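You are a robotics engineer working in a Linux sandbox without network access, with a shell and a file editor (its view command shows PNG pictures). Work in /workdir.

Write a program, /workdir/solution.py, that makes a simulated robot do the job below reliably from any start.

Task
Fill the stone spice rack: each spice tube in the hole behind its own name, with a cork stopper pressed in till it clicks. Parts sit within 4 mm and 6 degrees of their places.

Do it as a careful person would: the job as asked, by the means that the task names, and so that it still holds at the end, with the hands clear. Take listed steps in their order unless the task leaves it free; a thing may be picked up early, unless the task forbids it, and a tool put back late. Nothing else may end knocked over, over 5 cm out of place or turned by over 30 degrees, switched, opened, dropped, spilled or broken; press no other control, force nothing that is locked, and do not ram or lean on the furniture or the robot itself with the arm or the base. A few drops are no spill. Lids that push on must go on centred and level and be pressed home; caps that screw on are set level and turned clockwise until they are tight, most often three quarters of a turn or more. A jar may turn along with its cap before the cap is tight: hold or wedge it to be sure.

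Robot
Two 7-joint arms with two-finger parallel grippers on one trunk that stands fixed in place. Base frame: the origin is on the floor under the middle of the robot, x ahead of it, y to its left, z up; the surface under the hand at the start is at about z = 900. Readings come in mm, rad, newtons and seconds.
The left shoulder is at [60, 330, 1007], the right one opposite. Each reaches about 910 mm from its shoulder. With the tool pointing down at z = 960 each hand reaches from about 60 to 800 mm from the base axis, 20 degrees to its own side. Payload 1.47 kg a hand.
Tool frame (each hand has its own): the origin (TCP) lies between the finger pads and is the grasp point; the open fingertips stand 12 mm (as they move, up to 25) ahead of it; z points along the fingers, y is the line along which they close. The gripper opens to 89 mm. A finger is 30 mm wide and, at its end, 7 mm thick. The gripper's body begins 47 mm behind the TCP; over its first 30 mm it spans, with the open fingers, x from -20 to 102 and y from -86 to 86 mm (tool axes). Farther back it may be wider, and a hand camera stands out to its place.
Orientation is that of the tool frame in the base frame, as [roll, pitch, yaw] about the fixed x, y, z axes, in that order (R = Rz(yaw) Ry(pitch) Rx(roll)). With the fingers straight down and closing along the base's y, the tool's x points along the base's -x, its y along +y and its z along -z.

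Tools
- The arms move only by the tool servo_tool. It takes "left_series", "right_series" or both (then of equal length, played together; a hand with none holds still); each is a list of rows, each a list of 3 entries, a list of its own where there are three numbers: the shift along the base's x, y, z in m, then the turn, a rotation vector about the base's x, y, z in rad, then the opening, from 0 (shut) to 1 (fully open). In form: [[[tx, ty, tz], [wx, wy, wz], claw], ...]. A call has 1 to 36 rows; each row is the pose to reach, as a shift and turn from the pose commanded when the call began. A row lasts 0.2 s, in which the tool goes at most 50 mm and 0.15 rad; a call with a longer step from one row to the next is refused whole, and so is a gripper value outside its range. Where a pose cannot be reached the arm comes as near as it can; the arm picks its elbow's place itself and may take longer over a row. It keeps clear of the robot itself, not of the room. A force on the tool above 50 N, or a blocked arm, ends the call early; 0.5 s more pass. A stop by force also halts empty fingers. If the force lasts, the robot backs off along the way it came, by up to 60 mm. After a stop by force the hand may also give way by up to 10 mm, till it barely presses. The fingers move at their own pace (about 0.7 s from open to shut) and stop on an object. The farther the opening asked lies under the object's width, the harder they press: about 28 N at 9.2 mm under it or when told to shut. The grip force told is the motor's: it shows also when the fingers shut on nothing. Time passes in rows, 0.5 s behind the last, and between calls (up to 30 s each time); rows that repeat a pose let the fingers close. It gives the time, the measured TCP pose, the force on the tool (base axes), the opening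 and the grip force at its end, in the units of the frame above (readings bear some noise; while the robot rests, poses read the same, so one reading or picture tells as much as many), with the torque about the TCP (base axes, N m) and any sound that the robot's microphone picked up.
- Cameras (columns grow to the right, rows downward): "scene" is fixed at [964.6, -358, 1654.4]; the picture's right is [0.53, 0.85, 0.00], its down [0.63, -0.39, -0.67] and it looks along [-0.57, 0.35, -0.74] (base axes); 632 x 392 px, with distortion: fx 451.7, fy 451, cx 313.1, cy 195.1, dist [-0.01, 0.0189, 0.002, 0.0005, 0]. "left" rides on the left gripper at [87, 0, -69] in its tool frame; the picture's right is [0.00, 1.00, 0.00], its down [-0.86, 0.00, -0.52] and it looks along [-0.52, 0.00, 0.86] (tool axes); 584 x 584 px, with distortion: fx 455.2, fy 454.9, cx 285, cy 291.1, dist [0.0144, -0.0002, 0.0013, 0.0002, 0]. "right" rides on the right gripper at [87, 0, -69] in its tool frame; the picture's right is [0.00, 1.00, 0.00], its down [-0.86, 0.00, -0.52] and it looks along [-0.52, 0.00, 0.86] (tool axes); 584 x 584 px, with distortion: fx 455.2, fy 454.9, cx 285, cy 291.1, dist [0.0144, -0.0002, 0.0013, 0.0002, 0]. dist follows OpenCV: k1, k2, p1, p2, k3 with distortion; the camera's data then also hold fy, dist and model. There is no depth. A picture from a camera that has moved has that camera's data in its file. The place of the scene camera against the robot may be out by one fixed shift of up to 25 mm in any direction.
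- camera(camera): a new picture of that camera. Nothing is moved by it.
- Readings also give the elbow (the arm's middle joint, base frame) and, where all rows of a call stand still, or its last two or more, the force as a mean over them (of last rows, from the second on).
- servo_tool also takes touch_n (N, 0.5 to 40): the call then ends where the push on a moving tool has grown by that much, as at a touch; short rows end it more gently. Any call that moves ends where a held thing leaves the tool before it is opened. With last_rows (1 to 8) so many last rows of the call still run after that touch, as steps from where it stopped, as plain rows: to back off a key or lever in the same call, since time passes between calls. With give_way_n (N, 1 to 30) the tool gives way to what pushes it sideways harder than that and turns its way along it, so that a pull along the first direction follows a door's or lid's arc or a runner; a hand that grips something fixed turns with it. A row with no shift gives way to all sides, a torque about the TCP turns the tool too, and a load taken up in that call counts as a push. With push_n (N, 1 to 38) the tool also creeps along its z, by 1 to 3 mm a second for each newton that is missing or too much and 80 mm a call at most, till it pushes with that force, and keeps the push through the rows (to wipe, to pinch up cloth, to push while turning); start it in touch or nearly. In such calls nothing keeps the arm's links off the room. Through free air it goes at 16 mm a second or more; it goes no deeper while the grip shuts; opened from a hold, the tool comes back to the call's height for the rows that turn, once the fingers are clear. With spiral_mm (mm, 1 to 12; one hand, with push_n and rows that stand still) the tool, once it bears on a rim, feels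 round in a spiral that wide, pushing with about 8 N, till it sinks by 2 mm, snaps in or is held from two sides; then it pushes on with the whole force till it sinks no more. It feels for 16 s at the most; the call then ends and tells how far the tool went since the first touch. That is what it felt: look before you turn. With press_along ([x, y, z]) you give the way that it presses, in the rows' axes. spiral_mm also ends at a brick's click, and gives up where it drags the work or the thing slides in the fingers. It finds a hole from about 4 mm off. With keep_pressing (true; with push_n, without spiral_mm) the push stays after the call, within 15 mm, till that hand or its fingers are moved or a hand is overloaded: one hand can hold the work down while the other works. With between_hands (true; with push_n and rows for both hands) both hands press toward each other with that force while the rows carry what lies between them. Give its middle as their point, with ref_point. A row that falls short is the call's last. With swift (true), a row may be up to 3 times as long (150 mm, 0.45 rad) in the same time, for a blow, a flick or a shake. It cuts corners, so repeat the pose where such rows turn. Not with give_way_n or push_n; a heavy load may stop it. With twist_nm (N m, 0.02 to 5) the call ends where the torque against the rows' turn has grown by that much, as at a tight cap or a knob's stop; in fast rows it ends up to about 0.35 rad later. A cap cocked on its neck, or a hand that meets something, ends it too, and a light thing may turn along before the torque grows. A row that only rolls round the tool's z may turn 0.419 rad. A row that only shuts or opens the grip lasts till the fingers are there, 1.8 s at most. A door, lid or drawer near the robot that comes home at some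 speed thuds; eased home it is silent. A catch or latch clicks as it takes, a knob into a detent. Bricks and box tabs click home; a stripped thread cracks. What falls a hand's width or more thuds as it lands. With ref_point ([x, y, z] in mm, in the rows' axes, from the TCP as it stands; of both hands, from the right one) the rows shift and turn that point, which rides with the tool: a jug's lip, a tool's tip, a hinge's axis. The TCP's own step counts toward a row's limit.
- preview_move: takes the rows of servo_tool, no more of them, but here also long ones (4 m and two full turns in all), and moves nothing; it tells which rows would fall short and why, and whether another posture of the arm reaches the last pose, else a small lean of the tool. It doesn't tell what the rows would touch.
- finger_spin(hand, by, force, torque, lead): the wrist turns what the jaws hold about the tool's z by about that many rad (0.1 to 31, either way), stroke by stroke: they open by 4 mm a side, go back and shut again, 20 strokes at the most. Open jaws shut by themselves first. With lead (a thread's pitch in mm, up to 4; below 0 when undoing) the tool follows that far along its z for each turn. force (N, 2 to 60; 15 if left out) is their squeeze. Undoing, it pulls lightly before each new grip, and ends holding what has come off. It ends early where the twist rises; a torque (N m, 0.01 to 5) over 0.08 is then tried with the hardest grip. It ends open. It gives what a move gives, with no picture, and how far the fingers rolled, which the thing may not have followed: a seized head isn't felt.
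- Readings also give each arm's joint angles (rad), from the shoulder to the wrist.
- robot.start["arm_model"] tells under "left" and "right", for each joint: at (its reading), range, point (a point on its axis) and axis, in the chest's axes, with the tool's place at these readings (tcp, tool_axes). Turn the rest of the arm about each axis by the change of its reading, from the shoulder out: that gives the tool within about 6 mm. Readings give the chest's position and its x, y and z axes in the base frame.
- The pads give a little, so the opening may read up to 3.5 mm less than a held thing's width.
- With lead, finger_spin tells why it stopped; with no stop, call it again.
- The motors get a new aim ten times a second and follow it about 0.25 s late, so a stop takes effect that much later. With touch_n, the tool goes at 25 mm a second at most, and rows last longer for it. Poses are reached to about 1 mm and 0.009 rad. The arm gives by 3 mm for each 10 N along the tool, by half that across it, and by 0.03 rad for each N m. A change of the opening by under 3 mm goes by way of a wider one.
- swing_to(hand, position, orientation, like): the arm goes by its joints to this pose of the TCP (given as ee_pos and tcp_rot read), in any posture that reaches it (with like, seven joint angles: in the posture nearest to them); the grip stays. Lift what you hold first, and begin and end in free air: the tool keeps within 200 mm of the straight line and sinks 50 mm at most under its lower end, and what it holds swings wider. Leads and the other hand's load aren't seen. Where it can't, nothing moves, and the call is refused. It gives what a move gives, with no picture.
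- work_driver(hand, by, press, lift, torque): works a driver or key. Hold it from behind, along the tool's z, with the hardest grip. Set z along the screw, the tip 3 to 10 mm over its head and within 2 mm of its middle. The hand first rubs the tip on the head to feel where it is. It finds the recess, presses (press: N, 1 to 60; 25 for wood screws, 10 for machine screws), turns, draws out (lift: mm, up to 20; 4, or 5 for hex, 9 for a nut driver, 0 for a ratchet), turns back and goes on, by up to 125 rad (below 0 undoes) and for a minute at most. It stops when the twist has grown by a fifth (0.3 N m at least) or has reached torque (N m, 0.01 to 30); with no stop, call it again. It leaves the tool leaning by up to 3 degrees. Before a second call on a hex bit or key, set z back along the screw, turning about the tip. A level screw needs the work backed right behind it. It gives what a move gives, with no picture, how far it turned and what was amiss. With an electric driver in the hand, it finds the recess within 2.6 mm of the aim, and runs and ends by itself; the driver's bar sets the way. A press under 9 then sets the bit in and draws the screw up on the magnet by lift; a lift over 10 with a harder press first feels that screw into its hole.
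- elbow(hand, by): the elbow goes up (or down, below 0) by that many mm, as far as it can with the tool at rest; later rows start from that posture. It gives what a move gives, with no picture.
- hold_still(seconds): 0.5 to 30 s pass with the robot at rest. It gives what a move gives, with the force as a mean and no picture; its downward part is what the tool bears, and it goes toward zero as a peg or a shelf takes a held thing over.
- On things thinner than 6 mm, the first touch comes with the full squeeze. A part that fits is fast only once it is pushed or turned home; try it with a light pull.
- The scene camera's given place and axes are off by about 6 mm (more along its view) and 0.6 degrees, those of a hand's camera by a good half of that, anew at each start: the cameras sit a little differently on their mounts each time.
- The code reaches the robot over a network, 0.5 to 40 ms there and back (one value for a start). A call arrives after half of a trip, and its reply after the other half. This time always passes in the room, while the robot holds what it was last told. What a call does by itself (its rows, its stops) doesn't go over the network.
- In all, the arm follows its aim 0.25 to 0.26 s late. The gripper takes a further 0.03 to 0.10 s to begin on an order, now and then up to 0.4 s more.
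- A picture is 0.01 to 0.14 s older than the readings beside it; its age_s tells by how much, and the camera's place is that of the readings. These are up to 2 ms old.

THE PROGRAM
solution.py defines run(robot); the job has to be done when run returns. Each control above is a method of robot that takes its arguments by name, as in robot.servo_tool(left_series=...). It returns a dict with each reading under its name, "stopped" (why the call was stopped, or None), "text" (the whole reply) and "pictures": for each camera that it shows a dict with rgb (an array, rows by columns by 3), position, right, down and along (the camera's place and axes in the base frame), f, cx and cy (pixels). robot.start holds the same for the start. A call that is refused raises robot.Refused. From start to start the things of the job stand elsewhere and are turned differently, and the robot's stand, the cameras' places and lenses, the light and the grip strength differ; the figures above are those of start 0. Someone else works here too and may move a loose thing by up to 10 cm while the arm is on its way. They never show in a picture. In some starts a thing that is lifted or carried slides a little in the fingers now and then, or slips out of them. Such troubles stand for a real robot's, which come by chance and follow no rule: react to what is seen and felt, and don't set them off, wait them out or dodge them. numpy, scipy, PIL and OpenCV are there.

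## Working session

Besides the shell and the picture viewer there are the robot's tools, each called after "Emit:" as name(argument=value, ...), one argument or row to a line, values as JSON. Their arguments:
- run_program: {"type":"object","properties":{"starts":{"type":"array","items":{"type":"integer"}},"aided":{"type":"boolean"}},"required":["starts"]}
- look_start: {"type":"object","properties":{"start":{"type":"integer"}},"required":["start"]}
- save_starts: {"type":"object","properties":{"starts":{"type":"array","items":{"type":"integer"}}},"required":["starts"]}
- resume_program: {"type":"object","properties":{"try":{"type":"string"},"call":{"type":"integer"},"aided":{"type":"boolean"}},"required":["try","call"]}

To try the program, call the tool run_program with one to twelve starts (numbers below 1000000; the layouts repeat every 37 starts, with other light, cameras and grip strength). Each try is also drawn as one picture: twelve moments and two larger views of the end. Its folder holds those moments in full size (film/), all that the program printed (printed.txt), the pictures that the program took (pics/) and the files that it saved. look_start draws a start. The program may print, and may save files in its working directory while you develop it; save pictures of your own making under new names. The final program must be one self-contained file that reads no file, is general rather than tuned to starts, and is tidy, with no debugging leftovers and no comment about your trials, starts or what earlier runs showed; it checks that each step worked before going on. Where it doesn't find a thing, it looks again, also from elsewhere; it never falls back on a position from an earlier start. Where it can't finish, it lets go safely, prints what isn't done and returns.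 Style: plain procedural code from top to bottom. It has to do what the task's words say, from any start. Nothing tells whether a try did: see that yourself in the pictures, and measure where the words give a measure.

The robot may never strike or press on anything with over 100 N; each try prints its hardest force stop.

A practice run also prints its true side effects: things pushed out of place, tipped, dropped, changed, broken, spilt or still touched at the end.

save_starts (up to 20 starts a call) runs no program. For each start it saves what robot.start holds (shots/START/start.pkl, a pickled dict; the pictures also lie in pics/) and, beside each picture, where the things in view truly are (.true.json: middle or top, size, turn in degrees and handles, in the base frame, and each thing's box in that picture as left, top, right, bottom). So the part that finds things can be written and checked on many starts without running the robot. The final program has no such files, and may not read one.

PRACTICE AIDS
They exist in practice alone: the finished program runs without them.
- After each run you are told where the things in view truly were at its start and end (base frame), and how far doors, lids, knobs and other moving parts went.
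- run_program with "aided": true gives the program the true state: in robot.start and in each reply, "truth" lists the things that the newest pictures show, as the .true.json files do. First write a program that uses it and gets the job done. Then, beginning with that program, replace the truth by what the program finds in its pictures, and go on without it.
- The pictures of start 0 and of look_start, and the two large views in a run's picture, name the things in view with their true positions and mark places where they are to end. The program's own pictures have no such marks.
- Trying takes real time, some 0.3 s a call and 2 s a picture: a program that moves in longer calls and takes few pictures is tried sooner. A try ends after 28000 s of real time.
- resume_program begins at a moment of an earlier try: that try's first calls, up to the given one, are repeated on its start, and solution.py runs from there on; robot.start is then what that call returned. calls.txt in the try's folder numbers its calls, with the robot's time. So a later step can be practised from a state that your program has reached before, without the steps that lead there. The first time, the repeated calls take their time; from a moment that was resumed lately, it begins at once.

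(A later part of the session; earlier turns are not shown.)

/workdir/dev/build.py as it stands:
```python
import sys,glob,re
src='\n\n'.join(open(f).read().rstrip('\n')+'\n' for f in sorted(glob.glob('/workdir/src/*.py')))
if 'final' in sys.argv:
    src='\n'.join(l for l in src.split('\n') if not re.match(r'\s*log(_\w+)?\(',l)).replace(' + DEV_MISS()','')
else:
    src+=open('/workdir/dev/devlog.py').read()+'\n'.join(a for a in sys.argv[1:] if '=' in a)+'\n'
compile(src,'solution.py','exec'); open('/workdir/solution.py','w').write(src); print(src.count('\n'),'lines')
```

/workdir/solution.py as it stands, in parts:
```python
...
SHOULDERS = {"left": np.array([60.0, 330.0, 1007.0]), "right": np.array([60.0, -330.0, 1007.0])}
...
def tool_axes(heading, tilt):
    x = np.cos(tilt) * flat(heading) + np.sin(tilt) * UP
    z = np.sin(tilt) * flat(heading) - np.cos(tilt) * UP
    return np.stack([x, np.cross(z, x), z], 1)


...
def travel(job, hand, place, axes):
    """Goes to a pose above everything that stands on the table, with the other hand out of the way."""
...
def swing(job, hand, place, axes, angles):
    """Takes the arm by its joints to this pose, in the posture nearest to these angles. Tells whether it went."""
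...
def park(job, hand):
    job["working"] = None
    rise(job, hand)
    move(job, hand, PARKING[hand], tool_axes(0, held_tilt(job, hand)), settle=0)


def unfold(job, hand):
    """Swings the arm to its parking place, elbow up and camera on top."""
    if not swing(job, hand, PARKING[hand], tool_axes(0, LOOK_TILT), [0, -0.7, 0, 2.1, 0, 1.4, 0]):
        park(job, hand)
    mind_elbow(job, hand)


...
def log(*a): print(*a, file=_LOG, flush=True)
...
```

```bash
cd /workdir; ls runs | tail -8; grep -n "SETBACK" -B14 runs/030_start522/log.txt | cut -c1-230 | head -120
```

```text
029_start1005
029_start1010
029_start520
029_start521
030_start1010
030_start522
030_start523
030_start524
712-TRUTH held [-0.29 -0.13 -0.29] 0 
713-check_rack [0.24 0.62 0.  ] 1.0 167
714-  #456 t529.5 servo r  [ 617.   -34.5 1089.5] [26.  24.8] F [0.5, 0.9, 1.1] g 29.9 el [ 165 -294 1283] q [ 0.19  0.2   0.34  1.61 -0.11  0.91  0.1 ] 
715-  #457 t531.1 servo r {'touch_n': 4} [ 617.   -35.6 1071.1] [25.9 24.9] F [0.5, 0.5, 0.0] g 29.9 el [ 164 -293 1285] q [ 0.19  0.2   0.33  1.67 -0.12  0.86  0.11] 
716-  PIC 65 right cpu 42
717-see_held [ 0.    0.   -0.38] 0.0 1.23 1.22 
718-TRUTH held [-0.77 -0.57  0.31] 0 
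719-check_rack [ 0.01 -0.12 -0.  ] 1.0 65
720-TRUTH rack [ 0.63 -0.24] 0.0
721-  #459 t532.7 servo r {'touch_n': 4} [ 618.2  -33.1 1065.7] [26.  24.8] F [-0.3, -0.9, 0.5] g 29.2 el [ 164 -292 1284] q [ 0.19  0.21  0.34  1.67 -0.12  0.84  0.11] 
722-  #460 t534.0 servo r  [ 618.3  -32.9 1065.6] [25.9 25.1] F [1.1, -0.1, 0.6] g 37.2 el [ 164 -292 1284] q [ 0.19  0.21  0.34  1.67 -0.11  0.84  0.11] 
723-  #461 t534.9 servo r  [ 617.9  -32.5 1096.1] [25.9 25.2] F [0.2, 0.3, 0.1] g 37.2 el [ 162 -290 1283] q [ 0.19  0.2   0.34  1.59 -0.11  0.92  0.1 ] 
724-  #462 t536.0 servo r  [ 618.5  -33.1 1094.9] [25.9 25.2] F [0.8, 0.2, -0.1] g 0.1 el [ 162 -290 1283] q [ 0.19  0.2   0.34  1.6  -0.11  0.92  0.1 ] 
725-LETGO 12
726:SETBACK a part slipped out of the fingers
--
773-TRUTH cork [ 463.14 -497.99  900.  ] [0.14 1.01] 
774-  #493 t573.6 servo r {'touch_n': 4} [ 457.  -494.3  934. ] [-25.6  25.2] F [-0.3, 0.9, 0.3] g 39.9 el [  13 -315 1301] q [-0.36 -0.34 -0.03  2.66 -0.09  0.39  0.13] 
775-  #494 t574.5 servo r  [ 457.  -494.3  933.9] [-25.6  25.2] F [-0.3, -0.9, 0.2] g 29.9 el [  13 -315 1301] q [-0.36 -0.34 -0.03  2.66 -0.09  0.39  0.13] 
776-  PIC 70 right cpu 46
777-note_hold [-0.08 -1.56 -0.03] [-8.07 -0.86 33.67]
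778-  #496 t575.7 servo r  [ 456.5 -494.1 1001.2] [-25.6  25.2] F [-0.6, -0.8, -0.5] g 29.9 el [ -18 -304 1293] q [-0.35 -0.45 -0.03  2.54 -0.07  0.62  0.11] 
779-  #497 t577.0 servo r  [ 458.  -493.6 1088.4] [-25.6  25.1] F [0.2, 0.5, -0.2] g 29.9 el [ -29 -302 1288] q [-0.34 -0.5  -0.03  2.32 -0.06  0.88  0.1 ] 
780-putting 0.0 [25.21 30.  ]
781-  #498 t577.8 servo r  [ 464.4 -454.1 1089.3] [-20.2  25.2] F [-0.5, -0.6, -0.4] g 29.9 el [ -36 -299 1288] q [-0.29 -0.52  0.    2.34 -0.03  0.89  0.08] 
782-  #499 t578.7 servo r  [ 482.7 -373.9 1090.2] [-8.8 25.2] F [-1.0, -0.7, 0.5] g 29.9 el [ -37 -305 1288] q [-0.2  -0.52  0.09  2.33  0.03  0.89  0.02] 
783-  #500 t579.4 servo r  [ 488.8 -332.3 1088.8] [-3.7 25.1] F [0.2, -0.4, 0.0] g 29.9 el [ -36 -310 1291] q [-0.15 -0.51  0.13  2.32  0.06  0.89  0.01] 
784-  #501 t581.0 servo r  [ 495.9 -294.  1089.9] [ 2.3 25.2] F [0.7, -0.2, 0.0] g 29.9 el [ -26 -313 1290] q [-0.09 -0.48  0.15  2.3   0.08  0.88 -0.02] 
785-  #502 t581.8 servo r  [ 504.7 -252.9 1088.8] [ 7.7 25.2] F [0.8, -0.4, -0.1] g 0.0 el [ -19 -317 1295] q [-0.04 -0.44  0.19  2.26  0.1   0.87 -0.04] ['heard: thud']
786-  #503 t582.8 servo r  [ 509.2 -222.5 1089.9] [12.1 25.1] F [0.1, -0.2, -1.3] g 0.0 el [  -7 -317 1300] q [-0.01 -0.4   0.21  2.23  0.11  0.87 -0.06] ['stopped in row 1 (right hand): the held thing left the tool; the commanded
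787:SETBACK a part slipped out of the fingers
--
849-  #540 t637.0 servo r  [ 592.7 -218.9 1139.7] [11.2 27.2] F [0.3, -0.5, 0.5] g 29.2 el [ 268 -347 1219] q [-0.34  0.74  1.42  0.95  2.13 -1.51 -2.67] 
850-  #541 t637.9 servo r  [ 593. -219. 1090.] [11.2 27.1] F [0.7, 0.0, 0.1] g 29.2 el [ 256 -378 1223] q [-0.5   0.72  1.45  1.24  2.17 -1.34 -2.57] 
851-  #542 t638.8 servo r  [ 568.6 -217.4 1089.9] [12.1 13.6] F [-0.1, 0.0, 0.2] g 29.2 el [ 293 -335 1196] q [-0.24  0.84  1.37  0.89  2.16 -1.66 -2.69] 
852-  #543 t639.5 servo r  [ 569.1 -216.9 1108.6] [12.3 13.9] F [0.2, 0.1, -0.9] g 29.2 el [ 285 -300 1197] q [-0.03  0.74  0.84  0.66  2.52 -1.65 -2.9 ] ['right hand out of reach, approached as far as the arm can: row 1 (row 1: j
853-  #544 t640.4 servo r  [ 568.4 -217.4 1058.9] [12.2 14. ] F [-0.3, 0.0, -0.6] g 29.2 el [ 264 -329 1229] q [-0.2   0.63  0.87  1.05  2.59 -1.41 -2.82] 
854-  #545 t641.3 servo r  [ 559.2 -216.4 1083.7] [12.2  8.6] F [-0.1, 0.0, -0.7] g 29.2 el [ 289 -294 1194] q [ 0.    0.75  0.69  0.7   2.65 -1.65 -2.92] ['right hand out of reach, approached as far as the arm can: row 1 (row 1: 
855-  #546 t642.0 servo r  [ 559.2 -217.2 1087. ] [12.2  8.5] F [0.8, -0.4, -0.3] g 29.2 el [ 292 -285 1194] q [ 0.09  0.74  0.44  0.65  2.83 -1.65 -3.  ] ['right hand out of reach, approached as far as the arm can: row 1 (row 1: 
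856-  #547 t643.1 servo r  [ 559.1 -216.  1036.7] [12.3  8.4] F [-0.7, 0.0, -0.5] g 29.2 el [ 270 -317 1215] q [-0.07  0.64  0.63  1.02  2.75 -1.44 -2.9 ] 
857-  #548 t643.8 servo r  [ 549.9 -217.3 1057.8] [12.3  3. ] F [-0.2, 0.3, 0.0] g 29.2 el [ 292 -295 1189] q [ 0.02  0.77  0.62  0.74  2.7  -1.67 -2.93] ['right hand out of reach, approached as far as the arm can: row 1 (row 1: j
858-  #549 t644.5 servo r  [ 547.4 -217.1 1058.1] [12.2  2.5] F [-0.7, 0.1, 0.3] g 29.2 el [ 289 -284 1187] q [ 0.15  0.74  0.23  0.72  2.97 -1.65 -3.05] ['right hand out of reach, approached as far as the arm can: row 1 (row 1: j
859-  #550 t645.3 servo r  [ 546.1 -217.  1058.3] [12.3  2.2] F [-0.3, 0.5, -0.1] g 29.2 el [ 291 -283 1191] q [ 0.14  0.74  0.24  0.73  2.98 -1.65 -3.05] ['right hand out of reach, approached as far as the arm can: row 1 (row 1: 
860-  #551 t646.0 servo r  [ 544.8 -216.8 1057.9] [12.3  1.8] F [0.3, -0.4, -0.2] g 29.2 el [ 291 -282 1189] q [ 0.15  0.74  0.24  0.72  2.98 -1.66 -3.05] ['right hand out of reach, approached as far as the arm can: row 1 (row 1: 
861-  #552 t646.7 servo r  [ 543.3 -217.6 1057.6] [12.3  1.8] F [0.1, -0.5, -0.6] g 29.2 el [ 289 -284 1194] q [ 0.14  0.72  0.24  0.75  2.98 -1.65 -3.05] ['right hand out of reach, approached as far as the arm can: row 1 (row 1: 
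862-  #553 t647.5 servo r  [ 541.9 -217.4 1057.2] [12.7  1.3] F [0.8, 0.0, 0.3] g 29.2 el [ 289 -284 1194] q [ 0.14  0.72  0.25  0.75  2.98 -1.66 -3.06] ['right hand out of reach, approached as far as the arm can: row 1 (row 1: jo
863:SETBACK the right hand was held up on its way
--
888-  #571 t662.1 servo l  [ 504.8   82.  1225.2] [-26.5  30.8] F [-0.6, 0.6, 0.2] g 32.8 el [  38  332 1302] q [ 0.35 -0.25  0.14  1.77  0.02  1.08  0.03] 
889-  #572 t663.0 servo l  [ 501.   123.4 1222.3] [-22.   31.2] F [0.0, 0.5, 0.0] g 32.8 el [  16  338 1299] q [ 0.32 -0.33  0.1   1.85  0.01  1.07  0.04] 
890-  #573 t663.8 servo l  [ 496.9  167.9 1217.3] [-17.7  30.9] F [-0.1, 0.2, 0.6] g 32.8 el [  -1  346 1296] q [ 0.29 -0.4   0.06  1.92  0.    1.08  0.04] 
891-  #574 t664.5 servo l  [ 492.2  210.9 1211.3] [-13.6  31.1] F [0.5, 0.0, -0.1] g 32.8 el [ -21  350 1294] q [ 0.25 -0.46  0.02  1.99 -0.01  1.07  0.04] 
892-  #575 t665.2 servo l  [ 488.1  253.5 1209.4] [-8.7 30.9] F [-0.8, 0.0, 0.1] g 32.7 el [ -30  351 1289] q [ 0.21 -0.5  -0.02  2.03 -0.03  1.08  0.04] 
893-  #576 t666.0 servo l  [ 484.5  296.6 1203.8] [-4.5 31. ] F [0.5, 0.0, -0.2] g 33.0 el [ -43  353 1285] q [ 0.2  -0.54 -0.08  2.07 -0.07  1.07  0.05] 
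894-  #577 t666.7 servo l  [ 480.6  340.6 1200. ] [ 0.1 31.2] F [0.1, 0.1, 0.5] g 33.0 el [ -49  354 1282] q [ 0.15 -0.57 -0.12  2.1  -0.09  1.06  0.05] 
895-  #578 t667.4 servo r  [ 532.  -234.5 1068.4] [11.7  0.7] F [-1.0, 0.8, 0.8] g 29.2 el [ 279 -296 1206] q [ 0.09  0.67  0.26  0.82  2.98 -1.66 -3.06] ['right hand out of reach, approached as far as the arm can: row 1 (row 1: j
896-  #579 t668.1 servo r  [ 529.9 -233.6 1068.2] [11.2  0.7] F [-0.1, 0.3, -0.9] g 29.2 el [ 277 -295 1207] q [ 0.09  0.65  0.26  0.85  2.98 -1.65 -3.05] ['right hand out of reach, approached as far as the arm can: row 1 (row 1: 
897-  #580 t668.8 servo r  [ 528.4 -233.4 1067.6] [10.7  0.1] F [-0.5, 0.4, 0.2] g 29.2 el [ 279 -296 1209] q [ 0.09  0.66  0.26  0.84  2.98 -1.66 -3.04] ['right hand out of reach, approached as far as the arm can: row 1 (row 1: j
898-  #581 t669.5 servo r  [ 527.2 -233.7 1067.8] [9.8 0. ] F [-0.8, -0.6, -0.2] g 29.2 el [ 274 -293 1209] q [ 0.13  0.65  0.16  0.85  3.05 -1.65 -3.06] ['right hand out of reach, approached as far as the arm can: row 1 (row 1: j
899-  #582 t670.2 servo r  [ 525.5 -234.1 1068.1] [9.8 0. ] F [0.0, -0.2, -0.7] g 29.2 el [ 274 -296 1208] q [ 0.13  0.64  0.16  0.87  3.05 -1.65 -3.06] ['right hand out of reach, approached as far as the arm can: row 1 (row 1: jo
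900-  #583 t671.0 servo r  [ 525.6 -234.  1068.4] [9.8 0. ] F [-0.1, 0.0, 0.3] g 29.2 el [ 274 -296 1208] q [ 0.13  0.64  0.16  0.87  3.05 -1.65 -3.06] ['right hand out of reach, approached as far as the arm can: row 1 (row 1: joi
901-  #584 t671.7 servo r  [ 525.6 -234.  1068.3] [9.8 0. ] F [-0.3, -0.5, 0.1] g 29.2 el [ 274 -296 1208] q [ 0.13  0.64  0.16  0.87  3.05 -1.65 -3.06] ['right hand out of reach, approached as far as the arm can: row 1 (row 1: jo
902:SETBACK the right hand was held up on its way
--
929-  #604 t689.2 servo l  [ 492.5  211.  1213.7] [-13.3  31.1] F [0.2, -0.6, -0.5] g 33.0 el [ -20  348 1293] q [ 0.25 -0.46  0.02  1.99 -0.    1.07  0.04] 
930-  #605 t690.1 servo l  [ 486.8  254.1 1209.5] [-8.9 30.8] F [0.3, 0.0, 0.0] g 33.0 el [ -34  351 1290] q [ 0.2  -0.51 -0.01  2.03 -0.04  1.08  0.04] 
931-  #606 t690.9 servo l  [ 484.7  297.7 1203.7] [-4.5 31.3] F [0.5, -0.4, 0.3] g 33.0 el [ -46  356 1282] q [ 0.19 -0.55 -0.08  2.08 -0.07  1.06  0.05] 
932-  #607 t691.8 servo l  [ 480.   339.  1199.3] [-0.  30.8] F [-0.1, 1.2, 0.5] g 33.0 el [ -51  352 1284] q [ 0.15 -0.56 -0.12  2.09 -0.09  1.07  0.05] 
933-  #608 t692.5 servo r  [ 518.5 -244.7 1077.2] [ 9.3 -0.3] F [0.3, 0.3, -0.5] g 29.2 el [ 267 -295 1218] q [ 0.11  0.6   0.17  0.9   3.05 -1.66 -3.06] ['right hand out of reach, approached as far as the arm can: row 1 (row 1: j
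934-  #609 t693.2 servo r  [ 517.6 -245.4 1078.3] [ 8.8 -0.3] F [-0.5, 0.0, 0.6] g 29.2 el [ 266 -298 1220] q [ 0.1   0.6   0.17  0.9   3.05 -1.66 -3.06] ['right hand out of reach, approached as far as the arm can: row 1 (row 1: j
935-  #610 t694.0 servo r  [ 517.  -246.  1080.4] [8.8 0.1] F [-0.7, 0.2, -0.3] g 29.2 el [ 263 -301 1225] q [ 0.1   0.58  0.18  0.91  3.05 -1.65 -3.06] ['right hand out of reach, approached as far as the arm can: row 1 (row 1: jo
936-  #611 t694.9 servo r  [ 515.8 -245.3 1031. ] [8.8 0.2] F [-0.6, 0.0, -0.3] g 29.2 el [ 252 -315 1232] q [-0.02  0.54  0.35  1.16  2.97 -1.48 -2.99] 
937-  #612 t695.8 servo r  [ 512.  -243.5 1051.3] [-2.6 -5. ] F [1.2, -0.5, 0.4] g 29.2 el [ 271 -303 1214] q [ 0.07  0.63  0.22  0.95  3.06 -1.65 -2.85] ['right hand out of reach, approached as far as the arm can: row 2 (row 2: j
938-  #613 t696.5 servo r  [ 512.  -243.5 1051.3] [-2.6 -5. ] F [0.6, -0.4, -0.1] g 29.2 el [ 272 -304 1216] q [ 0.07  0.63  0.22  0.95  3.05 -1.65 -2.85] ['right hand out of reach, approached as far as the arm can: row 1 (row 1: 
939-  #614 t697.2 servo r  [ 512.  -243.6 1051.3] [-2.6 -5. ] F [-0.3, -0.5, -0.3] g 29.2 el [ 272 -304 1216] q [ 0.07  0.63  0.22  0.95  3.05 -1.65 -2.85] ['right hand out of reach, approached as far as the arm can: row 1 (row 1:
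940-  #615 t697.9 servo r  [ 512.  -243.6 1051.2] [-3.1 -5. ] F [-0.6, 0.4, 0.4] g 29.2 el [ 272 -304 1216] q [ 0.07  0.63  0.22  0.96  3.06 -1.65 -2.84] ['right hand out of reach, approached as far as the arm can: row 1 (row 1: j
941-  #616 t698.6 servo r  [ 512.  -243.6 1051.3] [-3.1 -5. ] F [0.3, 0.1, -0.4] g 29.2 el [ 272 -304 1216] q [ 0.07  0.63  0.22  0.96  3.06 -1.65 -2.84] ['right hand out of reach, approached as far as the arm can: row 1 (row 1: j
942-  #617 t699.4 servo r  [ 512.  -243.6 1051.2] [-3.1 -5. ] F [0.5, 0.0, -0.1] g 29.2 el [ 272 -304 1216] q [ 0.07  0.63  0.22  0.96  3.06 -1.65 -2.84] ['right hand out of reach, approached as far as the arm can: row 1 (row 1: j
943:SETBACK the right hand was held up on its way
--
969-  #636 t716.3 servo l  [ 504.1   80.7 1226.8] [-26.5  30.9] F [-0.1, 0.5, 0.1] g 33.0 el [  39  331 1303] q [ 0.35 -0.25  0.14  1.76  0.01  1.09  0.04] 
970-  #637 t717.0 servo l  [ 501.3  123.3 1222.9] [-21.9  31.2] F [0.4, 0.2, -0.4] g 33.0 el [  14  337 1300] q [ 0.32 -0.33  0.1   1.85  0.02  1.08  0.04] 
971-  #638 t717.7 servo l  [ 496.8  167.7 1217.5] [-17.9  31.2] F [0.5, 1.4, -1.3] g 33.0 el [  -6  341 1294] q [ 0.28 -0.4   0.06  1.93  0.    1.07  0.04] 
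972-  #639 t718.4 servo l  [ 492.8  210.4 1213.5] [-13.   31.1] F [-0.2, 0.2, -0.4] g 33.0 el [ -20  347 1292] q [ 0.24 -0.46  0.03  1.98 -0.02  1.07  0.05] 
973-  #640 t719.1 servo l  [ 488.8  253.6 1208.8] [-8.9 31.2] F [0.7, 0.5, 0.4] g 33.0 el [ -32  351 1287] q [ 0.21 -0.51 -0.02  2.04 -0.02  1.07  0.04] 
974-  #641 t720.6 servo l  [ 485.1  296.6 1203.8] [-4.3 30.8] F [-0.1, -0.8, -0.2] g 33.0 el [ -44  354 1285] q [ 0.19 -0.54 -0.08  2.07 -0.07  1.07  0.06] 
975-  #642 t721.3 servo l  [ 477.3  339.2 1201. ] [-0.1 30.8] F [-0.5, 1.0, -0.2] g 33.0 el [ -53  354 1280] q [ 0.15 -0.57 -0.12  2.1  -0.09  1.08  0.05] 
976-  #643 t722.0 servo r  [ 506.9 -249.4 1060. ] [-3.1 -5. ] F [-0.1, -0.1, 0.7] g 29.2 el [ 264 -306 1218] q [ 0.05  0.6   0.22  0.97  3.05 -1.66 -2.85] ['right hand out of reach, approached as far as the arm can: row 1 (row 1: 
977-  #644 t722.7 servo r  [ 505.4 -249.2 1060.8] [-2.6 -5. ] F [-0.1, -0.1, -0.5] g 29.2 el [ 266 -307 1221] q [ 0.05  0.6   0.23  0.98  3.05 -1.66 -2.86] ['right hand out of reach, approached as far as the arm can: row 1 (row 1:
978-  #645 t723.4 servo r  [ 503.7 -249.  1061.7] [-2.6 -5. ] F [-0.3, -0.6, 0.7] g 29.2 el [ 266 -308 1221] q [ 0.05  0.59  0.23  0.99  3.05 -1.66 -2.85] ['right hand out of reach, approached as far as the arm can: row 1 (row 1: 
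979-  #646 t724.1 servo r  [ 503.2 -248.3 1062.9] [-2.1 -5. ] F [0.8, -0.6, -0.9] g 29.2 el [ 263 -309 1221] q [ 0.05  0.59  0.23  0.98  3.05 -1.66 -2.86] ['right hand out of reach, approached as far as the arm can: row 1 (row 1: 
980-  #647 t724.9 servo r  [ 502.  -248.7 1064. ] [-1.5 -5. ] F [-1.0, 0.5, 0.5] g 29.2 el [ 264 -307 1223] q [ 0.05  0.58  0.24  0.99  3.05 -1.66 -2.87] ['right hand out of reach, approached as far as the arm can: row 1 (row 1: j
981-  #648 t725.6 servo r  [ 500.5 -248.4 1064.1] [-1.1 -5. ] F [-0.9, 0.0, 1.4] g 29.2 el [ 261 -306 1226] q [ 0.05  0.58  0.24  1.    3.05 -1.66 -2.88] ['right hand out of reach, approached as far as the arm can: row 1 (row 1: j
982-  #649 t726.3 servo r  [ 499.7 -247.6 1065.4] [-1. -5.] F [0.5, 0.3, 0.6] g 29.2 el [ 258 -309 1224] q [ 0.05  0.57  0.24  1.    3.05 -1.66 -2.87] ['right hand out of reach, approached as far as the arm can: row 1 (row 1: join
983:SETBACK the right hand was held up on its way
--
1001-find_rack -1 [505.27 -85.62   0.31] 0.87 True 163 6.030183
1002-find_rack 2 [628.   -45.88   0.31] 0.74 True 138 6.029538
1003-find_rack -2 [464.34 -98.85   0.31] 0.74 True 135 6.0198097
1004-TRUTH rack [ 0.17 -0.4 ] -0.1
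1005-putting 0.8 [-26.21 -78.  ]
1006-  #665 t741.9 servo l  [ 509.    37.3 1230.4] [-31.  31.] F [0.1, -0.1, -0.1] g 33.0 el [  61  317 1303] q [ 0.38 -0.16  0.18  1.66  0.02  1.09  0.02] 
1007-  #666 t742.7 servo l  [ 505.2   81.6 1225.2] [-26.5  31.1] F [-0.5, -0.2, -0.5] g 33.0 el [  35  333 1308] q [ 0.35 -0.25  0.14  1.77  0.02  1.08  0.03] 
1008-  #667 t743.6 servo l  [ 500.5  124.  1221.7] [-22.5  31.4] F [0.6, 0.1, -0.2] g 33.0 el [  16  339 1300] q [ 0.32 -0.34  0.1   1.86  0.02  1.06  0.03] 
1009-  #668 t744.5 servo l  [ 496.8  168.3 1217.9] [-17.4  31. ] F [-0.2, 0.3, 0.0] g 33.0 el [  -7  344 1295] q [ 0.28 -0.4   0.07  1.92  0.    1.08  0.04] 
1010-  #669 t745.9 servo l  [ 492.4  210.9 1212.4] [-13.4  31. ] F [-0.1, -0.2, 1.3] g 33.0 el [ -19  346 1292] q [ 0.24 -0.46  0.03  1.99 -0.01  1.07  0.04] 
1011-  #670 t746.6 servo l  [ 488.4  252.6 1208.2] [-9.2 31.3] F [-0.5, -0.8, 0.0] g 33.0 el [ -37  348 1288] q [ 0.2  -0.51 -0.01  2.04 -0.02  1.06  0.04] 
1012-  #671 t747.3 servo l  [ 483.5  297.4 1204.3] [-4.3 31. ] F [0.7, -0.8, 0.2] g 33.0 el [ -45  352 1286] q [ 0.19 -0.55 -0.08  2.07 -0.06  1.07  0.05] 
1013-  #672 t748.1 servo l  [ 480.   339.9 1199.2] [ 0.1 30.9] F [-0.7, -0.1, 0.4] g 33.0 el [ -49  354 1283] q [ 0.14 -0.57 -0.12  2.1  -0.09  1.07  0.05] ['heard: thud']
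1014-  #673 t749.2 servo r  [ 496.8 -250.9 1069.5] [-0.5 -4.3] F [-1.0, 0.3, 0.4] g 0.0 el [ 255 -311 1233] q [ 0.04  0.55  0.25  1.03  3.05 -1.65 -2.88] ['right hand out of reach, approached as far as the arm can: row 1 (row 1: j
1015:SETBACK a part slipped out of the fingers
--
1275-TRUTH held [-1.06 -0.52  0.51] 0 
1276-check_rack [ 0.21 -0.09  0.  ] 1.0 161
1277-  #835 t967.3 servo r  [ 536.1  -61.6 1088.7] [29.7 25.1] F [0.3, 1.0, -0.4] g 30.0 el [  75 -310 1303] q [ 0.14 -0.11  0.35  1.96  0.06  0.84 -0.04] 
1278-  #836 t968.7 servo r {'touch_n': 4} [ 536.3  -62.8 1071. ] [30.1 25.1] F [0.1, 0.8, -0.1] g 30.0 el [  78 -308 1304] q [ 0.14 -0.1   0.35  2.01  0.07  0.79 -0.06] 
1279-  PIC 99 right cpu 110
1280-see_held [ 0.    0.25 -0.38] 0.0 1.0 0.99 
1281-TRUTH held [-1.03 -0.56  0.33] 0 
1282-check_rack [-0.01 -0.26  0.  ] 0.98 125
```

```bash
cd /workdir; sed -n 826,851p runs/030_start522/log.txt | cut -c1-200
```

```text
fit_resting 0.56 0.4 [ 655.68 -210.05    0.82] 1.5707963267948966
fit_resting 0.52 0.4 [ 656.05 -214.09    0.6 ] 1.27
fit_resting 0.5 0.29 [ 655.33 -216.64    0.24] 1.27
fit_resting 0.53 0.34 [ 654.87 -210.79    1.08] 1.5707963267948966
fit_resting 0.51 0.38 [ 658.14 -218.48    5.9 ] 1.5707963267948966
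fit_resting 0.52 0.35 [ 657.67 -216.38   -0.03] 1.27
FALLEN cork [ 648.71 -218.24  913.5 ] [ 0.  0. -1.] ('cork stopper', [649.0, -219.0, 913.0], -140.0, 180)
plan [1.4, 'right', 0.17, 0.94, -1.4, 20.5]
  #526 t616.6 servo r  [ 667.1 -215.4 1112.5] [10.8 28.8] F [1.0, 0.0, -0.6] g 49.2 el [ 141 -323 1293] q [-0.02  0.1   0.22  1.7  -0.04  0.84  0.02] 
  #527 t617.7 servo r  [ 644.5 -218.6 1095.6] [ 9.9 47.5] F [0.3, -0.7, -0.3] g 49.2 el [  83 -320 1304] q [-0.02 -0.1   0.21  2.17  0.02  0.24  0.01] 
  #528 t618.6 servo r  [ 638.2 -220.  1090. ] [ 9.8 54.1] F [-0.1, 1.3, -0.7] g 49.2 el [  74 -319 1304] q [-0.01 -0.12  0.2   2.29  0.04  0.02 -0.01] 
  #529 t622.0 servo r {'touch_n': 4} [ 638.2 -220.2 1021.3] [10.4 54.2] F [0.0, -0.9, 0.3] g 49.2 el [ 111 -318 1301] q [-0.29  0.    0.51  2.38  0.18 -0.19 -0.15] 
  #530 t625.3 servo r {'touch_n': 4} [ 637.7 -220.4  953.9] [10.  54.2] F [1.4, 0.1, 0.0] g 49.2 el [ 163 -333 1286] q [-0.29  0.19  0.58  2.41  0.39 -0.41 -0.38] 
  #531 t627.0 servo r {'touch_n': 4} [ 637.3 -220.3  928.9] [ 9.8 53.8] F [-0.1, -0.6, -0.5] g 49.2 el [ 185 -334 1278] q [-0.26  0.26  0.56  2.41  0.39 -0.48 -0.4 ] 
  #532 t628.1 servo r  [ 637.3 -220.4  928.8] [ 9.8 53.8] F [-0.6, -0.2, -1.4] g 29.3 el [ 185 -334 1278] q [-0.26  0.26  0.56  2.41  0.39 -0.48 -0.4 ] 
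putting 0.0 [-26.21  14.  ]
  #533 t629.1 servo r  [ 637.  -220.6  974.1] [ 9.8 53.7] F [-0.7, 0.0, 0.2] g 29.3 el [ 145 -323 1290] q [-0.26  0.12  0.56  2.4   0.43 -0.33 -0.39] 
  #534 t631.1 servo r  [ 637.4 -220.5 1045. ] [ 9.9 53.9] F [0.3, 0.5, -0.2] g 29.3 el [ 154 -358 1289] q [-0.87  0.24  1.36  1.97  1.9  -0.42 -1.94] 
  #535 t632.1 servo r  [ 638.2 -220.  1089.8] [10.  53.8] F [-0.5, -0.4, -0.7] g 29.3 el [ 166 -383 1278] q [-0.94  0.36  1.52  1.81  2.   -0.6  -2.16] 
  #536 t633.0 servo r  [ 614.5 -219.  1089.4] [10.6 40.8] F [0.2, 0.4, -0.1] g 29.3 el [ 217 -404 1252] q [-0.75  0.58  1.53  1.55  2.12 -0.99 -2.41] 
  #537 t633.9 servo r  [ 614.5 -220.1 1139.4] [10.6 40.5] F [0.2, 0.8, -0.2] g 29.3 el [ 226 -388 1247] q [-0.64  0.61  1.53  1.33  2.12 -1.15 -2.52] 
  #538 t635.0 servo r  [ 614.  -219.  1089.3] [10.7 40.6] F [0.3, -0.7, -0.2] g 29.3 el [ 215 -400 1253] q [-0.74  0.57  1.51  1.54  2.13 -0.99 -2.42] 
  #539 t635.9 servo r  [ 592.4 -218.3 1090.4] [11.2 27.2] F [0.4, 0.2, 0.1] g 29.2 el [ 253 -380 1226] q [-0.5   0.71  1.44  1.25  2.17 -1.33 -2.57] 
  #540 t637.0 servo r  [ 592.7 -218.9 1139.7] [11.2 27.2] F [0.3, -0.5, 0.5] g 29.2 el [ 268 -347 1219] q [-0.34  0.74  1.42  0.95  2.13 -1.51 -2.67] 
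  #541 t637.9 servo r  [ 593. -219. 1090.] [11.2 27.1] F [0.7, 0.0, 0.1] g 29.2 el [ 256 -378 1223] q [-0.5   0.72  1.45  1.24  2.17 -1.34 -2.57] 
  #542 t638.8 servo r  [ 568.6 -217.4 1089.9] [12.1 13.6] F [-0.1, 0.0, 0.2] g 29.2 el [ 293 -335 1196] q [-0.24  0.84  1.37  0.89  2.16 -1.66 -2.69] 
```

```bash
cd /workdir; python dev/build.py >/dev/null; cat >> solution.py <<'EOF'

def run(robot):
    job = {"robot": robot, "now": dict(robot.start), "working": "right", "clicked": False,
           "gap": dict.fromkeys(SHOULDERS, 36.0), "held": dict.fromkeys(SHOULDERS)}
    _sw = robot.swing_to
    def sw(**k):
        try: return _sw(**k)
        except robot.Refused as e: log("REFUSED", e); raise
    robot.swing_to = sw
    for hand in ("right", "left"):
        unfold(job, hand)
    for k in range(3):
        log("CASE", k)
        try:
            p, axes = np.array((638.2, -220., 1089.8 + 40*k)), tool_axes(*np.radians((10, 53.8)))
            travel(job, "right", p, axes)
            swing(job, "right", p, axes, [-0.94,  0.36,  1.52,  1.81,  2.,   -0.6,  -2.16])
            log("GO")
            travel(job, "right", np.array([470, -215, 1100.0]), tool_axes(*np.radians((14, -26))))
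            log("DONE")
            park(job, "right")
        except Setback as e: log("SETBACK", e)
EOF
echo ok
```

```text
ok
```

Emit:
run_program(
  starts=[522],
  aided=true,
)

```text
start 522: the program ran to its end; ended at 90 s after 72 calls; force stops 0; side effects: none; picture: runs/031_start522/film.png
truly, at the start (base frame, mm): stone spice rack middle [546.0, -72.0, 919.0], turned 18.0 degrees; cinnamon tube middle [414.0, 125.0, 963.0], turned -113.0 degrees; cloves tube middle [471.0, 102.0, 963.0], turned -88.0 degrees; star anise tube middle [413.0, 173.0, 963.0], turned -63.0 degrees; cardamom tube middle [468.0, 198.0, 963.0], turned -113.0 degrees; orange peel tube middle [416.0, 77.0, 963.0], turned -88.0 degrees; allspice tube middle [470.0, 150.0, 963.0], turned -63.0 degrees; ginger tube middle [473.0, 55.0, 963.0], turned -113.0 degrees; cork stopper middle [415.0, -336.0, 913.0], turned -36.0 degrees; cork stopper middle [490.0, -293.0, 913.0], turned -63.0 degrees; cork stopper middle [463.0, -499.0, 913.0], turned -65.0 degrees; cork stopper middle [408.0, -283.0, 913.0], turned -92.0 degrees; cork stopper middle [373.0, -430.0, 913.0], turned -64.0 degrees; cork stopper middle [574.0, -333.0, 913.0], turned -115.0 degrees; cork stopper middle [453.0, -401.0, 913.0], turned -111.0 degrees; tube carrier middle [442.0, 126.0, 915.0], turned -88.0 degrees
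truly, at the end (base frame, mm): stone spice rack middle [546.0, -72.0, 919.0], turned 18.0 degrees; cinnamon tube middle [414.0, 125.0, 963.0], turned -113.0 degrees; cloves tube middle [471.0, 102.0, 963.0], turned -88.0 degrees; star anise tube middle [413.0, 173.0, 963.0], turned -63.0 degrees; cardamom tube middle [468.0, 198.0, 963.0], turned -113.0 degrees; orange peel tube middle [416.0, 77.0, 963.0], turned -88.0 degrees; allspice tube middle [470.0, 150.0, 963.0], turned -63.0 degrees; ginger tube middle [473.0, 55.0, 963.0], turned -113.0 degrees; cork stopper middle [415.0, -336.0, 913.0], turned -36.0 degrees; cork stopper middle [490.0, -293.0, 913.0], turned -63.0 degrees; cork stopper middle [463.0, -499.0, 913.0], turned -65.0 degrees; cork stopper middle [408.0, -283.0, 913.0], turned -92.0 degrees; cork stopper middle [373.0, -430.0, 913.0], turned -64.0 degrees; cork stopper middle [574.0, -333.0, 913.0], turned -115.0 degrees; cork stopper middle [453.0, -401.0, 913.0], turned -111.0 degrees; steel stock pot middle [670.0, -603.0, 976.0], turned 0.0 degrees
```

```bash
cd /workdir; cut -c1-220 runs/031_start522/log.txt
```

```text
  #1 t3.3 swing r  [ 480.1 -450.  1199.7] [-0.2 30.7] F [0.0, -0.4, -0.5] g 89.0 el [ -42 -345 1288] q [ 0.   -0.51 -0.26  2.04  0.    1.08 -0.26] 
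  #2 t6.4 swing l  [ 479.8  340.8 1200.4] [ 0.  31.1] F [-0.2, -0.4, 0.8] g 89.0 el [ -48  286 1281] q [-0.29 -0.57  0.18  2.09  0.18  1.08 -0.16] 
CASE 0
  #3 t7.6 servo r  [ 502.6 -416.7 1184.5] [ 1.3 34.2] F [0.4, -0.4, 0.4] g 35.8 el [ -36 -346 1287] q [ 0.03 -0.51 -0.22  2.12  0.02  0.93 -0.22] 
  #4 t8.5 servo r  [ 524.7 -384.2 1168.7] [ 3.1 37.3] F [1.1, -0.4, 0.4] g 35.8 el [ -31 -344 1288] q [ 0.05 -0.49 -0.17  2.19  0.04  0.79 -0.2 ] 
  #5 t9.2 servo r  [ 548.6 -352.  1153.8] [ 4.1 40.6] F [-0.3, -0.5, 0.0] g 35.8 el [ -20 -344 1294] q [ 0.08 -0.45 -0.13  2.24  0.05  0.64 -0.16] 
  #6 t9.9 servo r  [ 570.9 -318.4 1137.5] [ 5.8 43.8] F [-1.1, 0.6, -0.6] g 35.8 el [  -3 -342 1298] q [ 0.1  -0.39 -0.08  2.28  0.05  0.49 -0.13] 
  #7 t10.8 servo r  [ 592.7 -286.1 1120.3] [ 7.  47.3] F [0.2, 1.0, 0.2] g 35.8 el [  16 -337 1303] q [ 0.12 -0.32 -0.04  2.31  0.06  0.33 -0.09] 
  #8 t11.6 servo r  [ 615.1 -253.7 1106.5] [ 8.7 50.3] F [-0.3, 0.2, 0.7] g 35.8 el [  44 -330 1305] q [ 0.14 -0.23  0.    2.31  0.05  0.18 -0.06] 
  #9 t12.6 servo r  [ 638.8 -220.4 1088.5] [10.  53.9] F [0.3, 0.9, 0.7] g 35.8 el [  79 -320 1303] q [ 0.1  -0.11  0.08  2.29 -0.02  0.02  0.04] 
  #10 t15.7 swing r  [ 638.4 -220.1 1089.9] [ 9.9 53.8] F [-0.3, 0.0, -0.3] g 35.8 el [ 170 -388 1274] q [-0.94  0.38  1.54  1.81  1.97 -0.62 -2.13] 
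GO
  #11 t16.6 servo r  [ 638.5 -220.1 1139.6] [ 9.8 58.3] F [0.1, -0.4, 0.7] g 35.8 el [ 158 -391 1281] q [-1.04  0.37  1.67  1.76  1.98 -0.63 -2.17] 
  #12 t20.3 swing r  [ 637.8 -220.4 1139.6] [10.  58.4] F [0.2, 0.6, 0.9] g 35.8 el [  66 -344 1305] q [ 0.43 -0.18 -0.27  2.24 -0.32  0.05  0.27] 
  #13 t21.2 servo r  [ 637.8 -220.6 1089.6] [ 9.6 53.7] F [0.4, -0.3, -0.3] g 35.8 el [  81 -336 1304] q [ 0.43 -0.12 -0.27  2.28 -0.3   0.04  0.27] 
  #14 t22.1 servo r  [ 610.1 -220.2 1090.7] [10.5 40.4] F [0.6, -0.1, 0.5] g 35.8 el [  66 -346 1305] q [ 0.52 -0.18 -0.31  2.18 -0.15  0.43  0.12] 
  #15 t23.0 servo r  [ 581.8 -217.7 1093.3] [11.1 27.3] F [-1.0, 0.4, -0.4] g 35.8 el [  66 -345 1305] q [ 0.54 -0.18 -0.3   2.04 -0.1   0.8   0.09] 
  #16 t24.1 servo r  [ 554.2 -218.7 1095.1] [11.5 13.8] F [-0.7, 0.5, -0.2] g 35.8 el [  84 -332 1304] q [ 0.54 -0.1  -0.3   1.86 -0.04  1.14  0.05] 
  #17 t25.1 servo r  [ 526.5 -215.7 1095.8] [12.7  0.4] F [0.0, 0.5, -0.5] g 35.8 el [ 112 -317 1300] q [ 0.54  0.   -0.3   1.67  0.    1.46  0.02] 
  #18 t26.2 servo r  [ 498.2 -215.8 1098.9] [ 13.4 -12.6] F [1.0, -0.1, -0.1] g 35.8 el [ 140 -300 1290] q [ 0.52  0.12 -0.3   1.49  0.04  1.75 -0.01] 
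  #19 t27.3 servo r  [ 468.8 -215.4 1100.5] [ 13.9 -25.9] F [0.2, -0.8, 0.8] g 35.8 el [ 173 -283 1280] q [ 0.51  0.25 -0.29  1.33  0.06  2.02 -0.02] 
DONE
  #20 t28.3 servo r  [ 472.1 -267.5 1122.1] [ 10.7 -13.5] F [-0.2, -0.4, 0.1] g 35.8 el [ 116 -318 1298] q [ 0.48  0.02 -0.32  1.54 -0.    1.82 -0.04] 
  #21 t29.4 servo r  [ 473.2 -319.4 1144.1] [ 7.7 -0.7] F [0.1, -0.3, 0.6] g 35.8 el [  62 -348 1304] q [ 0.43 -0.19 -0.35  1.72 -0.06  1.61 -0.05] 
  #22 t30.3 servo r  [ 475.8 -345.8 1156.4] [6.3 5.8] F [0.5, 0.4, 0.6] g 35.8 el [  37 -367 1302] q [ 0.48 -0.28 -0.42  1.78 -0.11  1.52 -0.05] 
  #23 t31.8 swing r  [ 475.7 -345.9 1156.7] [6.3 5.9] F [0.5, 0.0, -0.3] g 35.8 el [  37 -315 1303] q [-0.26 -0.26  0.17  1.79  0.06  1.51 -0.2 ] 
  #24 t32.7 servo r  [ 477.4 -397.6 1178.1] [ 3.3 18.2] F [-0.1, -0.2, 0.3] g 35.8 el [   0 -309 1299] q [-0.29 -0.39  0.06  1.92  0.12  1.31 -0.3 ] 
  #25 t33.6 servo r  [ 481.2 -449.9 1199.7] [-0.2 30.7] F [0.3, -0.2, 0.8] g 35.8 el [ -24 -304 1290] q [-0.31 -0.48 -0.04  2.03  0.18  1.09 -0.39] 
CASE 1
  #26 t34.8 servo r  [ 524.8 -384.5 1180.7] [ 2.8 37.6] F [-0.5, -0.3, -0.8] g 35.8 el [ -24 -304 1290] q [-0.25 -0.48  0.06  2.16  0.22  0.83 -0.32] 
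  #27 t36.4 servo r  [ 571.3 -320.6 1159.3] [ 5.6 43.9] F [0.3, 0.8, -0.1] g 35.8 el [  -2 -308 1298] q [-0.19 -0.4   0.16  2.22  0.26  0.57 -0.27] 
  #28 t37.5 servo r  [ 615.5 -251.3 1140.3] [ 8.6 50.5] F [0.3, -0.6, 0.9] g 35.8 el [  35 -309 1300] q [-0.16 -0.26  0.29  2.23  0.23  0.29 -0.18] 
  #29 t38.5 servo r  [ 638.6 -220.7 1128.7] [ 9.9 53.8] F [0.5, -0.4, 0.8] g 35.8 el [  62 -310 1303] q [-0.17 -0.17  0.36  2.21  0.18  0.15 -0.12] 
  #30 t41.6 swing r  [ 638.2 -221.2 1130.4] [10.1 53.9] F [-0.6, 0.2, 0.3] g 35.8 el [ 180 -398 1271] q [-0.92  0.46  1.61  1.67  2.01 -0.76 -2.27] 
GO
  #31 t43.4 servo r  [ 638.3 -220.4 1180.3] [ 9.9 63.3] F [-0.4, 0.7, 0.7] g 35.8 el [ 141 -391 1286] q [-1.17  0.34  1.8   1.75  1.96 -0.6  -2.15] 
  #32 t47.1 swing r  [ 638.1 -220.2 1179.9] [10.1 63.3] F [0.3, 0.4, 1.1] g 35.8 el [  59 -352 1304] q [ 0.48 -0.21 -0.33  2.21 -0.45  0.03  0.39] 
  #33 t48.2 servo r  [ 637.4 -220.2 1130.3] [10.2 53.4] F [1.1, 0.5, 0.2] g 35.8 el [  68 -348 1306] q [ 0.6  -0.18 -0.42  2.2  -0.29  0.18  0.24] 
  #34 t48.9 servo r  [ 623.8 -219.4 1127.5] [10.1 47. ] F [0.6, 0.1, -0.4] g 35.8 el [  63 -356 1306] q [ 0.62 -0.2  -0.42  2.16 -0.25  0.36  0.2 ] 
  #35 t49.6 servo r  [ 609.8 -219.1 1125.9] [11.1 40.2] F [0.5, -0.2, 0.7] g 35.8 el [  63 -356 1305] q [ 0.65 -0.22 -0.42  2.1  -0.19  0.54  0.14] 
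  #36 t50.3 servo r  [ 595.4 -218.8 1122.1] [11.1 33.7] F [0.4, -0.9, 0.1] g 35.8 el [  62 -354 1304] q [ 0.66 -0.21 -0.42  2.04 -0.16  0.71  0.13] 
  #37 t51.0 servo r  [ 582.3 -219.6 1120.9] [11.3 26.7] F [0.7, 0.5, 0.9] g 35.8 el [  71 -351 1302] q [ 0.67 -0.18 -0.42  1.95 -0.11  0.89  0.09] 
  #38 t51.8 servo r  [ 567.1 -217.8 1116.1] [11.7 20.5] F [-0.7, -0.8, -1.0] g 35.8 el [  73 -344 1305] q [ 0.68 -0.16 -0.42  1.89 -0.09  1.04  0.08] 
  #39 t52.7 servo r  [ 540.1 -217.  1114.3] [12.5  6.9] F [0.2, 0.0, -0.3] g 35.8 el [  98 -326 1303] q [ 0.67 -0.04 -0.43  1.7  -0.02  1.36  0.03] 
  #40 t53.7 servo r  [ 512.1 -216.7 1107.3] [13.  -6.2] F [-1.0, 1.0, -1.3] g 35.8 el [ 128 -306 1297] q [ 0.65  0.07 -0.43  1.54  0.03  1.64 -0.  ] 
  #41 t54.8 servo r  [ 484.  -214.8 1102. ] [ 13.7 -19.3] F [0.9, -0.5, 0.5] g 35.8 el [ 158 -287 1284] q [ 0.63  0.2  -0.43  1.39  0.07  1.9  -0.04] 
  #42 t55.7 servo r  [ 469.9 -215.2 1100.6] [ 14.  -26.1] F [0.9, 0.9, 0.7] g 35.8 el [ 174 -278 1279] q [ 0.61  0.27 -0.43  1.32  0.09  2.03 -0.05] 
DONE
  #43 t56.8 servo r  [ 472.7 -267.8 1123. ] [ 11.  -13.3] F [0.4, -0.2, 0.3] g 35.8 el [ 116 -319 1296] q [ 0.6   0.02 -0.45  1.54  0.    1.82 -0.05] 
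  #44 t57.6 servo r  [ 472.3 -293.4 1133.7] [ 9.2 -7.1] F [-0.6, -0.2, 0.2] g 35.8 el [  89 -336 1303] q [ 0.59 -0.09 -0.46  1.63 -0.05  1.72 -0.03] 
  #45 t58.4 servo r  [ 474.9 -318.4 1143.2] [ 7.8 -0.8] F [0.7, 0.4, 0.0] g 35.8 el [  63 -355 1303] q [ 0.56 -0.19 -0.46  1.72 -0.09  1.61 -0.03] 
  #46 t59.4 servo r  [ 475.4 -347.1 1156.8] [6.2 5.8] F [-0.4, 0.6, 0.1] g 35.8 el [  38 -378 1300] q [ 0.6  -0.31 -0.52  1.78 -0.15  1.52 -0.01] 
  #47 t61.1 swing r  [ 475.7 -347.1 1156.8] [6.3 5.6] F [0.2, 0.1, 0.4] g 35.8 el [  39 -318 1305] q [-0.23 -0.26  0.15  1.78  0.05  1.52 -0.19] 
  #48 t62.0 servo r  [ 477.7 -397.8 1178.3] [ 3.4 18.4] F [1.1, -0.3, 0.4] g 35.8 el [   0 -314 1300] q [-0.27 -0.4   0.05  1.92  0.11  1.3  -0.29] 
  #49 t62.9 servo r  [ 479.7 -449.3 1200.2] [-0. 31.] F [-0.2, -0.1, -0.4] g 35.8 el [ -28 -310 1290] q [-0.29 -0.49 -0.06  2.04  0.17  1.09 -0.38] 
CASE 2
  #50 t63.8 servo r  [ 524.4 -383.9 1191.3] [ 2.7 37.4] F [-0.2, -0.5, 0.8] g 35.8 el [ -24 -307 1293] q [-0.23 -0.48  0.05  2.12  0.21  0.87 -0.31] 
  #51 t64.7 servo r  [ 570.2 -318.3 1183.2] [ 5.4 44.3] F [0.6, 0.2, 1.1] g 35.8 el [  -6 -311 1296] q [-0.18 -0.41  0.16  2.16  0.23  0.62 -0.24] 
  #52 t65.6 servo r  [ 615.2 -253.  1173.1] [ 8.6 50.5] F [-0.5, 0.1, 0.3] g 35.8 el [  31 -310 1304] q [-0.14 -0.28  0.26  2.15  0.22  0.38 -0.17] 
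  #53 t66.7 servo r  [ 637.9 -219.5 1169.1] [10.  53.7] F [0.2, 0.3, 0.1] g 35.8 el [  53 -311 1303] q [-0.16 -0.2   0.34  2.12  0.14  0.27 -0.09] 
  #54 t69.9 swing r  [ 637.8 -219.3 1170. ] [ 9.8 54.1] F [0.1, -0.1, -0.5] g 35.8 el [ 188 -395 1267] q [-0.84  0.5   1.62  1.52  2.04 -0.88 -2.36] 
GO
  #55 t71.2 servo r  [ 637.8 -220.2 1219.9] [10.2 68.3] F [-0.2, -0.2, 2.1] g 35.8 el [ 128 -390 1290] q [-1.29  0.32  1.92  1.74  1.92 -0.57 -2.12] 
  #56 t74.8 swing r  [ 637.8 -220.1 1219.4] [10.2 68.5] F [1.2, 0.6, 1.1] g 35.8 el [  53 -353 1301] q [ 0.44 -0.23 -0.31  2.18 -0.53 -0.01  0.46] 
  #57 t75.9 servo r  [ 637.7 -220.7 1170.3] [10.3 54. ] F [0.2, -0.7, -0.2] g 35.8 el [  62 -360 1302] q [ 0.66 -0.21 -0.46  2.12 -0.29  0.28  0.22] 
  #58 t76.6 servo r  [ 623.2 -220.  1164.6] [10.3 47.3] F [0.6, 0.2, 1.2] g 35.8 el [  57 -360 1304] q [ 0.68 -0.23 -0.45  2.08 -0.25  0.46  0.19] 
  #59 t77.3 servo r  [ 610.1 -218.9 1158.4] [11.2 40.3] F [-0.5, 0.0, 0.0] g 35.8 el [  61 -360 1303] q [ 0.7  -0.23 -0.46  2.01 -0.2   0.64  0.14] 
  #60 t78.2 servo r  [ 596.2 -218.9 1152.3] [11.2 34.4] F [-0.2, -0.3, 0.4] g 35.8 el [  59 -359 1303] q [ 0.71 -0.22 -0.45  1.96 -0.17  0.78  0.13] 
  #61 t78.9 servo r  [ 581.7 -219.5 1146.7] [11.7 27.3] F [-0.4, -0.8, -0.6] g 35.8 el [  70 -353 1306] q [ 0.72 -0.19 -0.45  1.88 -0.12  0.95  0.09] 
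  #62 t79.6 servo r  [ 567.3 -218.3 1141.3] [11.6 20.8] F [0.2, 0.6, 0.5] g 35.8 el [  77 -346 1303] q [ 0.72 -0.15 -0.45  1.81 -0.1   1.1   0.08] 
  #63 t80.3 servo r  [ 553.7 -217.9 1135.6] [12. 14.] F [0.6, 0.1, -1.2] g 35.8 el [  88 -336 1303] q [ 0.72 -0.1  -0.46  1.73 -0.06  1.26  0.06] 
  #64 t81.4 servo r  [ 526.5 -216.3 1122.6] [13.   0.4] F [-0.8, 0.3, -0.2] g 35.8 el [ 114 -312 1299] q [ 0.7   0.02 -0.47  1.57  0.01  1.54  0.  ] 
  #65 t82.3 servo r  [ 498.  -217.2 1112.5] [ 13.2 -12.3] F [-0.5, -0.2, -0.1] g 35.8 el [ 144 -293 1293] q [ 0.68  0.14 -0.48  1.44  0.06  1.79 -0.03] 
  #66 t83.4 servo r  [ 470.3 -214.8 1099.1] [ 13.9 -26.2] F [0.6, 0.3, -0.3] g 35.8 el [ 174 -268 1277] q [ 0.7   0.29 -0.54  1.32  0.11  2.03 -0.08] 
DONE
  #67 t84.3 servo r  [ 472.6 -266.1 1120.5] [ 10.9 -14. ] F [0.6, 1.8, 0.7] g 35.8 el [ 122 -314 1301] q [ 0.71  0.04 -0.56  1.53  0.    1.82 -0.05] 
  #68 t85.4 servo r  [ 474.2 -320.1 1145.6] [ 7.9 -0.5] F [1.5, 0.0, 0.2] g 35.8 el [  64 -366 1300] q [ 0.68 -0.21 -0.56  1.71 -0.11  1.62 -0.01] 
  #69 t87.1 swing r  [ 474.2 -319.7 1145.3] [ 8.  -0.6] F [0.7, -0.6, -0.9] g 35.8 el [  62 -320 1304] q [-0.19 -0.18  0.19  1.71  0.03  1.61 -0.14] 
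  #70 t87.8 servo r  [ 475.6 -345.1 1154.4] [6.3 5.5] F [0.4, -0.2, 0.4] g 35.8 el [  35 -317 1304] q [-0.22 -0.26  0.14  1.79  0.05  1.51 -0.19] 
  #71 t88.7 servo r  [ 476.7 -397.8 1180. ] [ 3.3 18.6] F [-0.2, -0.1, 1.7] g 35.8 el [  -4 -312 1298] q [-0.25 -0.4   0.03  1.92  0.11  1.31 -0.29] 
  #72 t89.6 servo r  [ 480.3 -450.3 1198.4] [-0.2 30.7] F [0.3, 0.2, 0.3] g 35.8 el [ -28 -310 1292] q [-0.28 -0.48 -0.06  2.04  0.16  1.09 -0.38] 
```

```bash
cd /workdir; python dev/build.py 'LETGO=(9,11,13)'
```

```text
2085 lines
```

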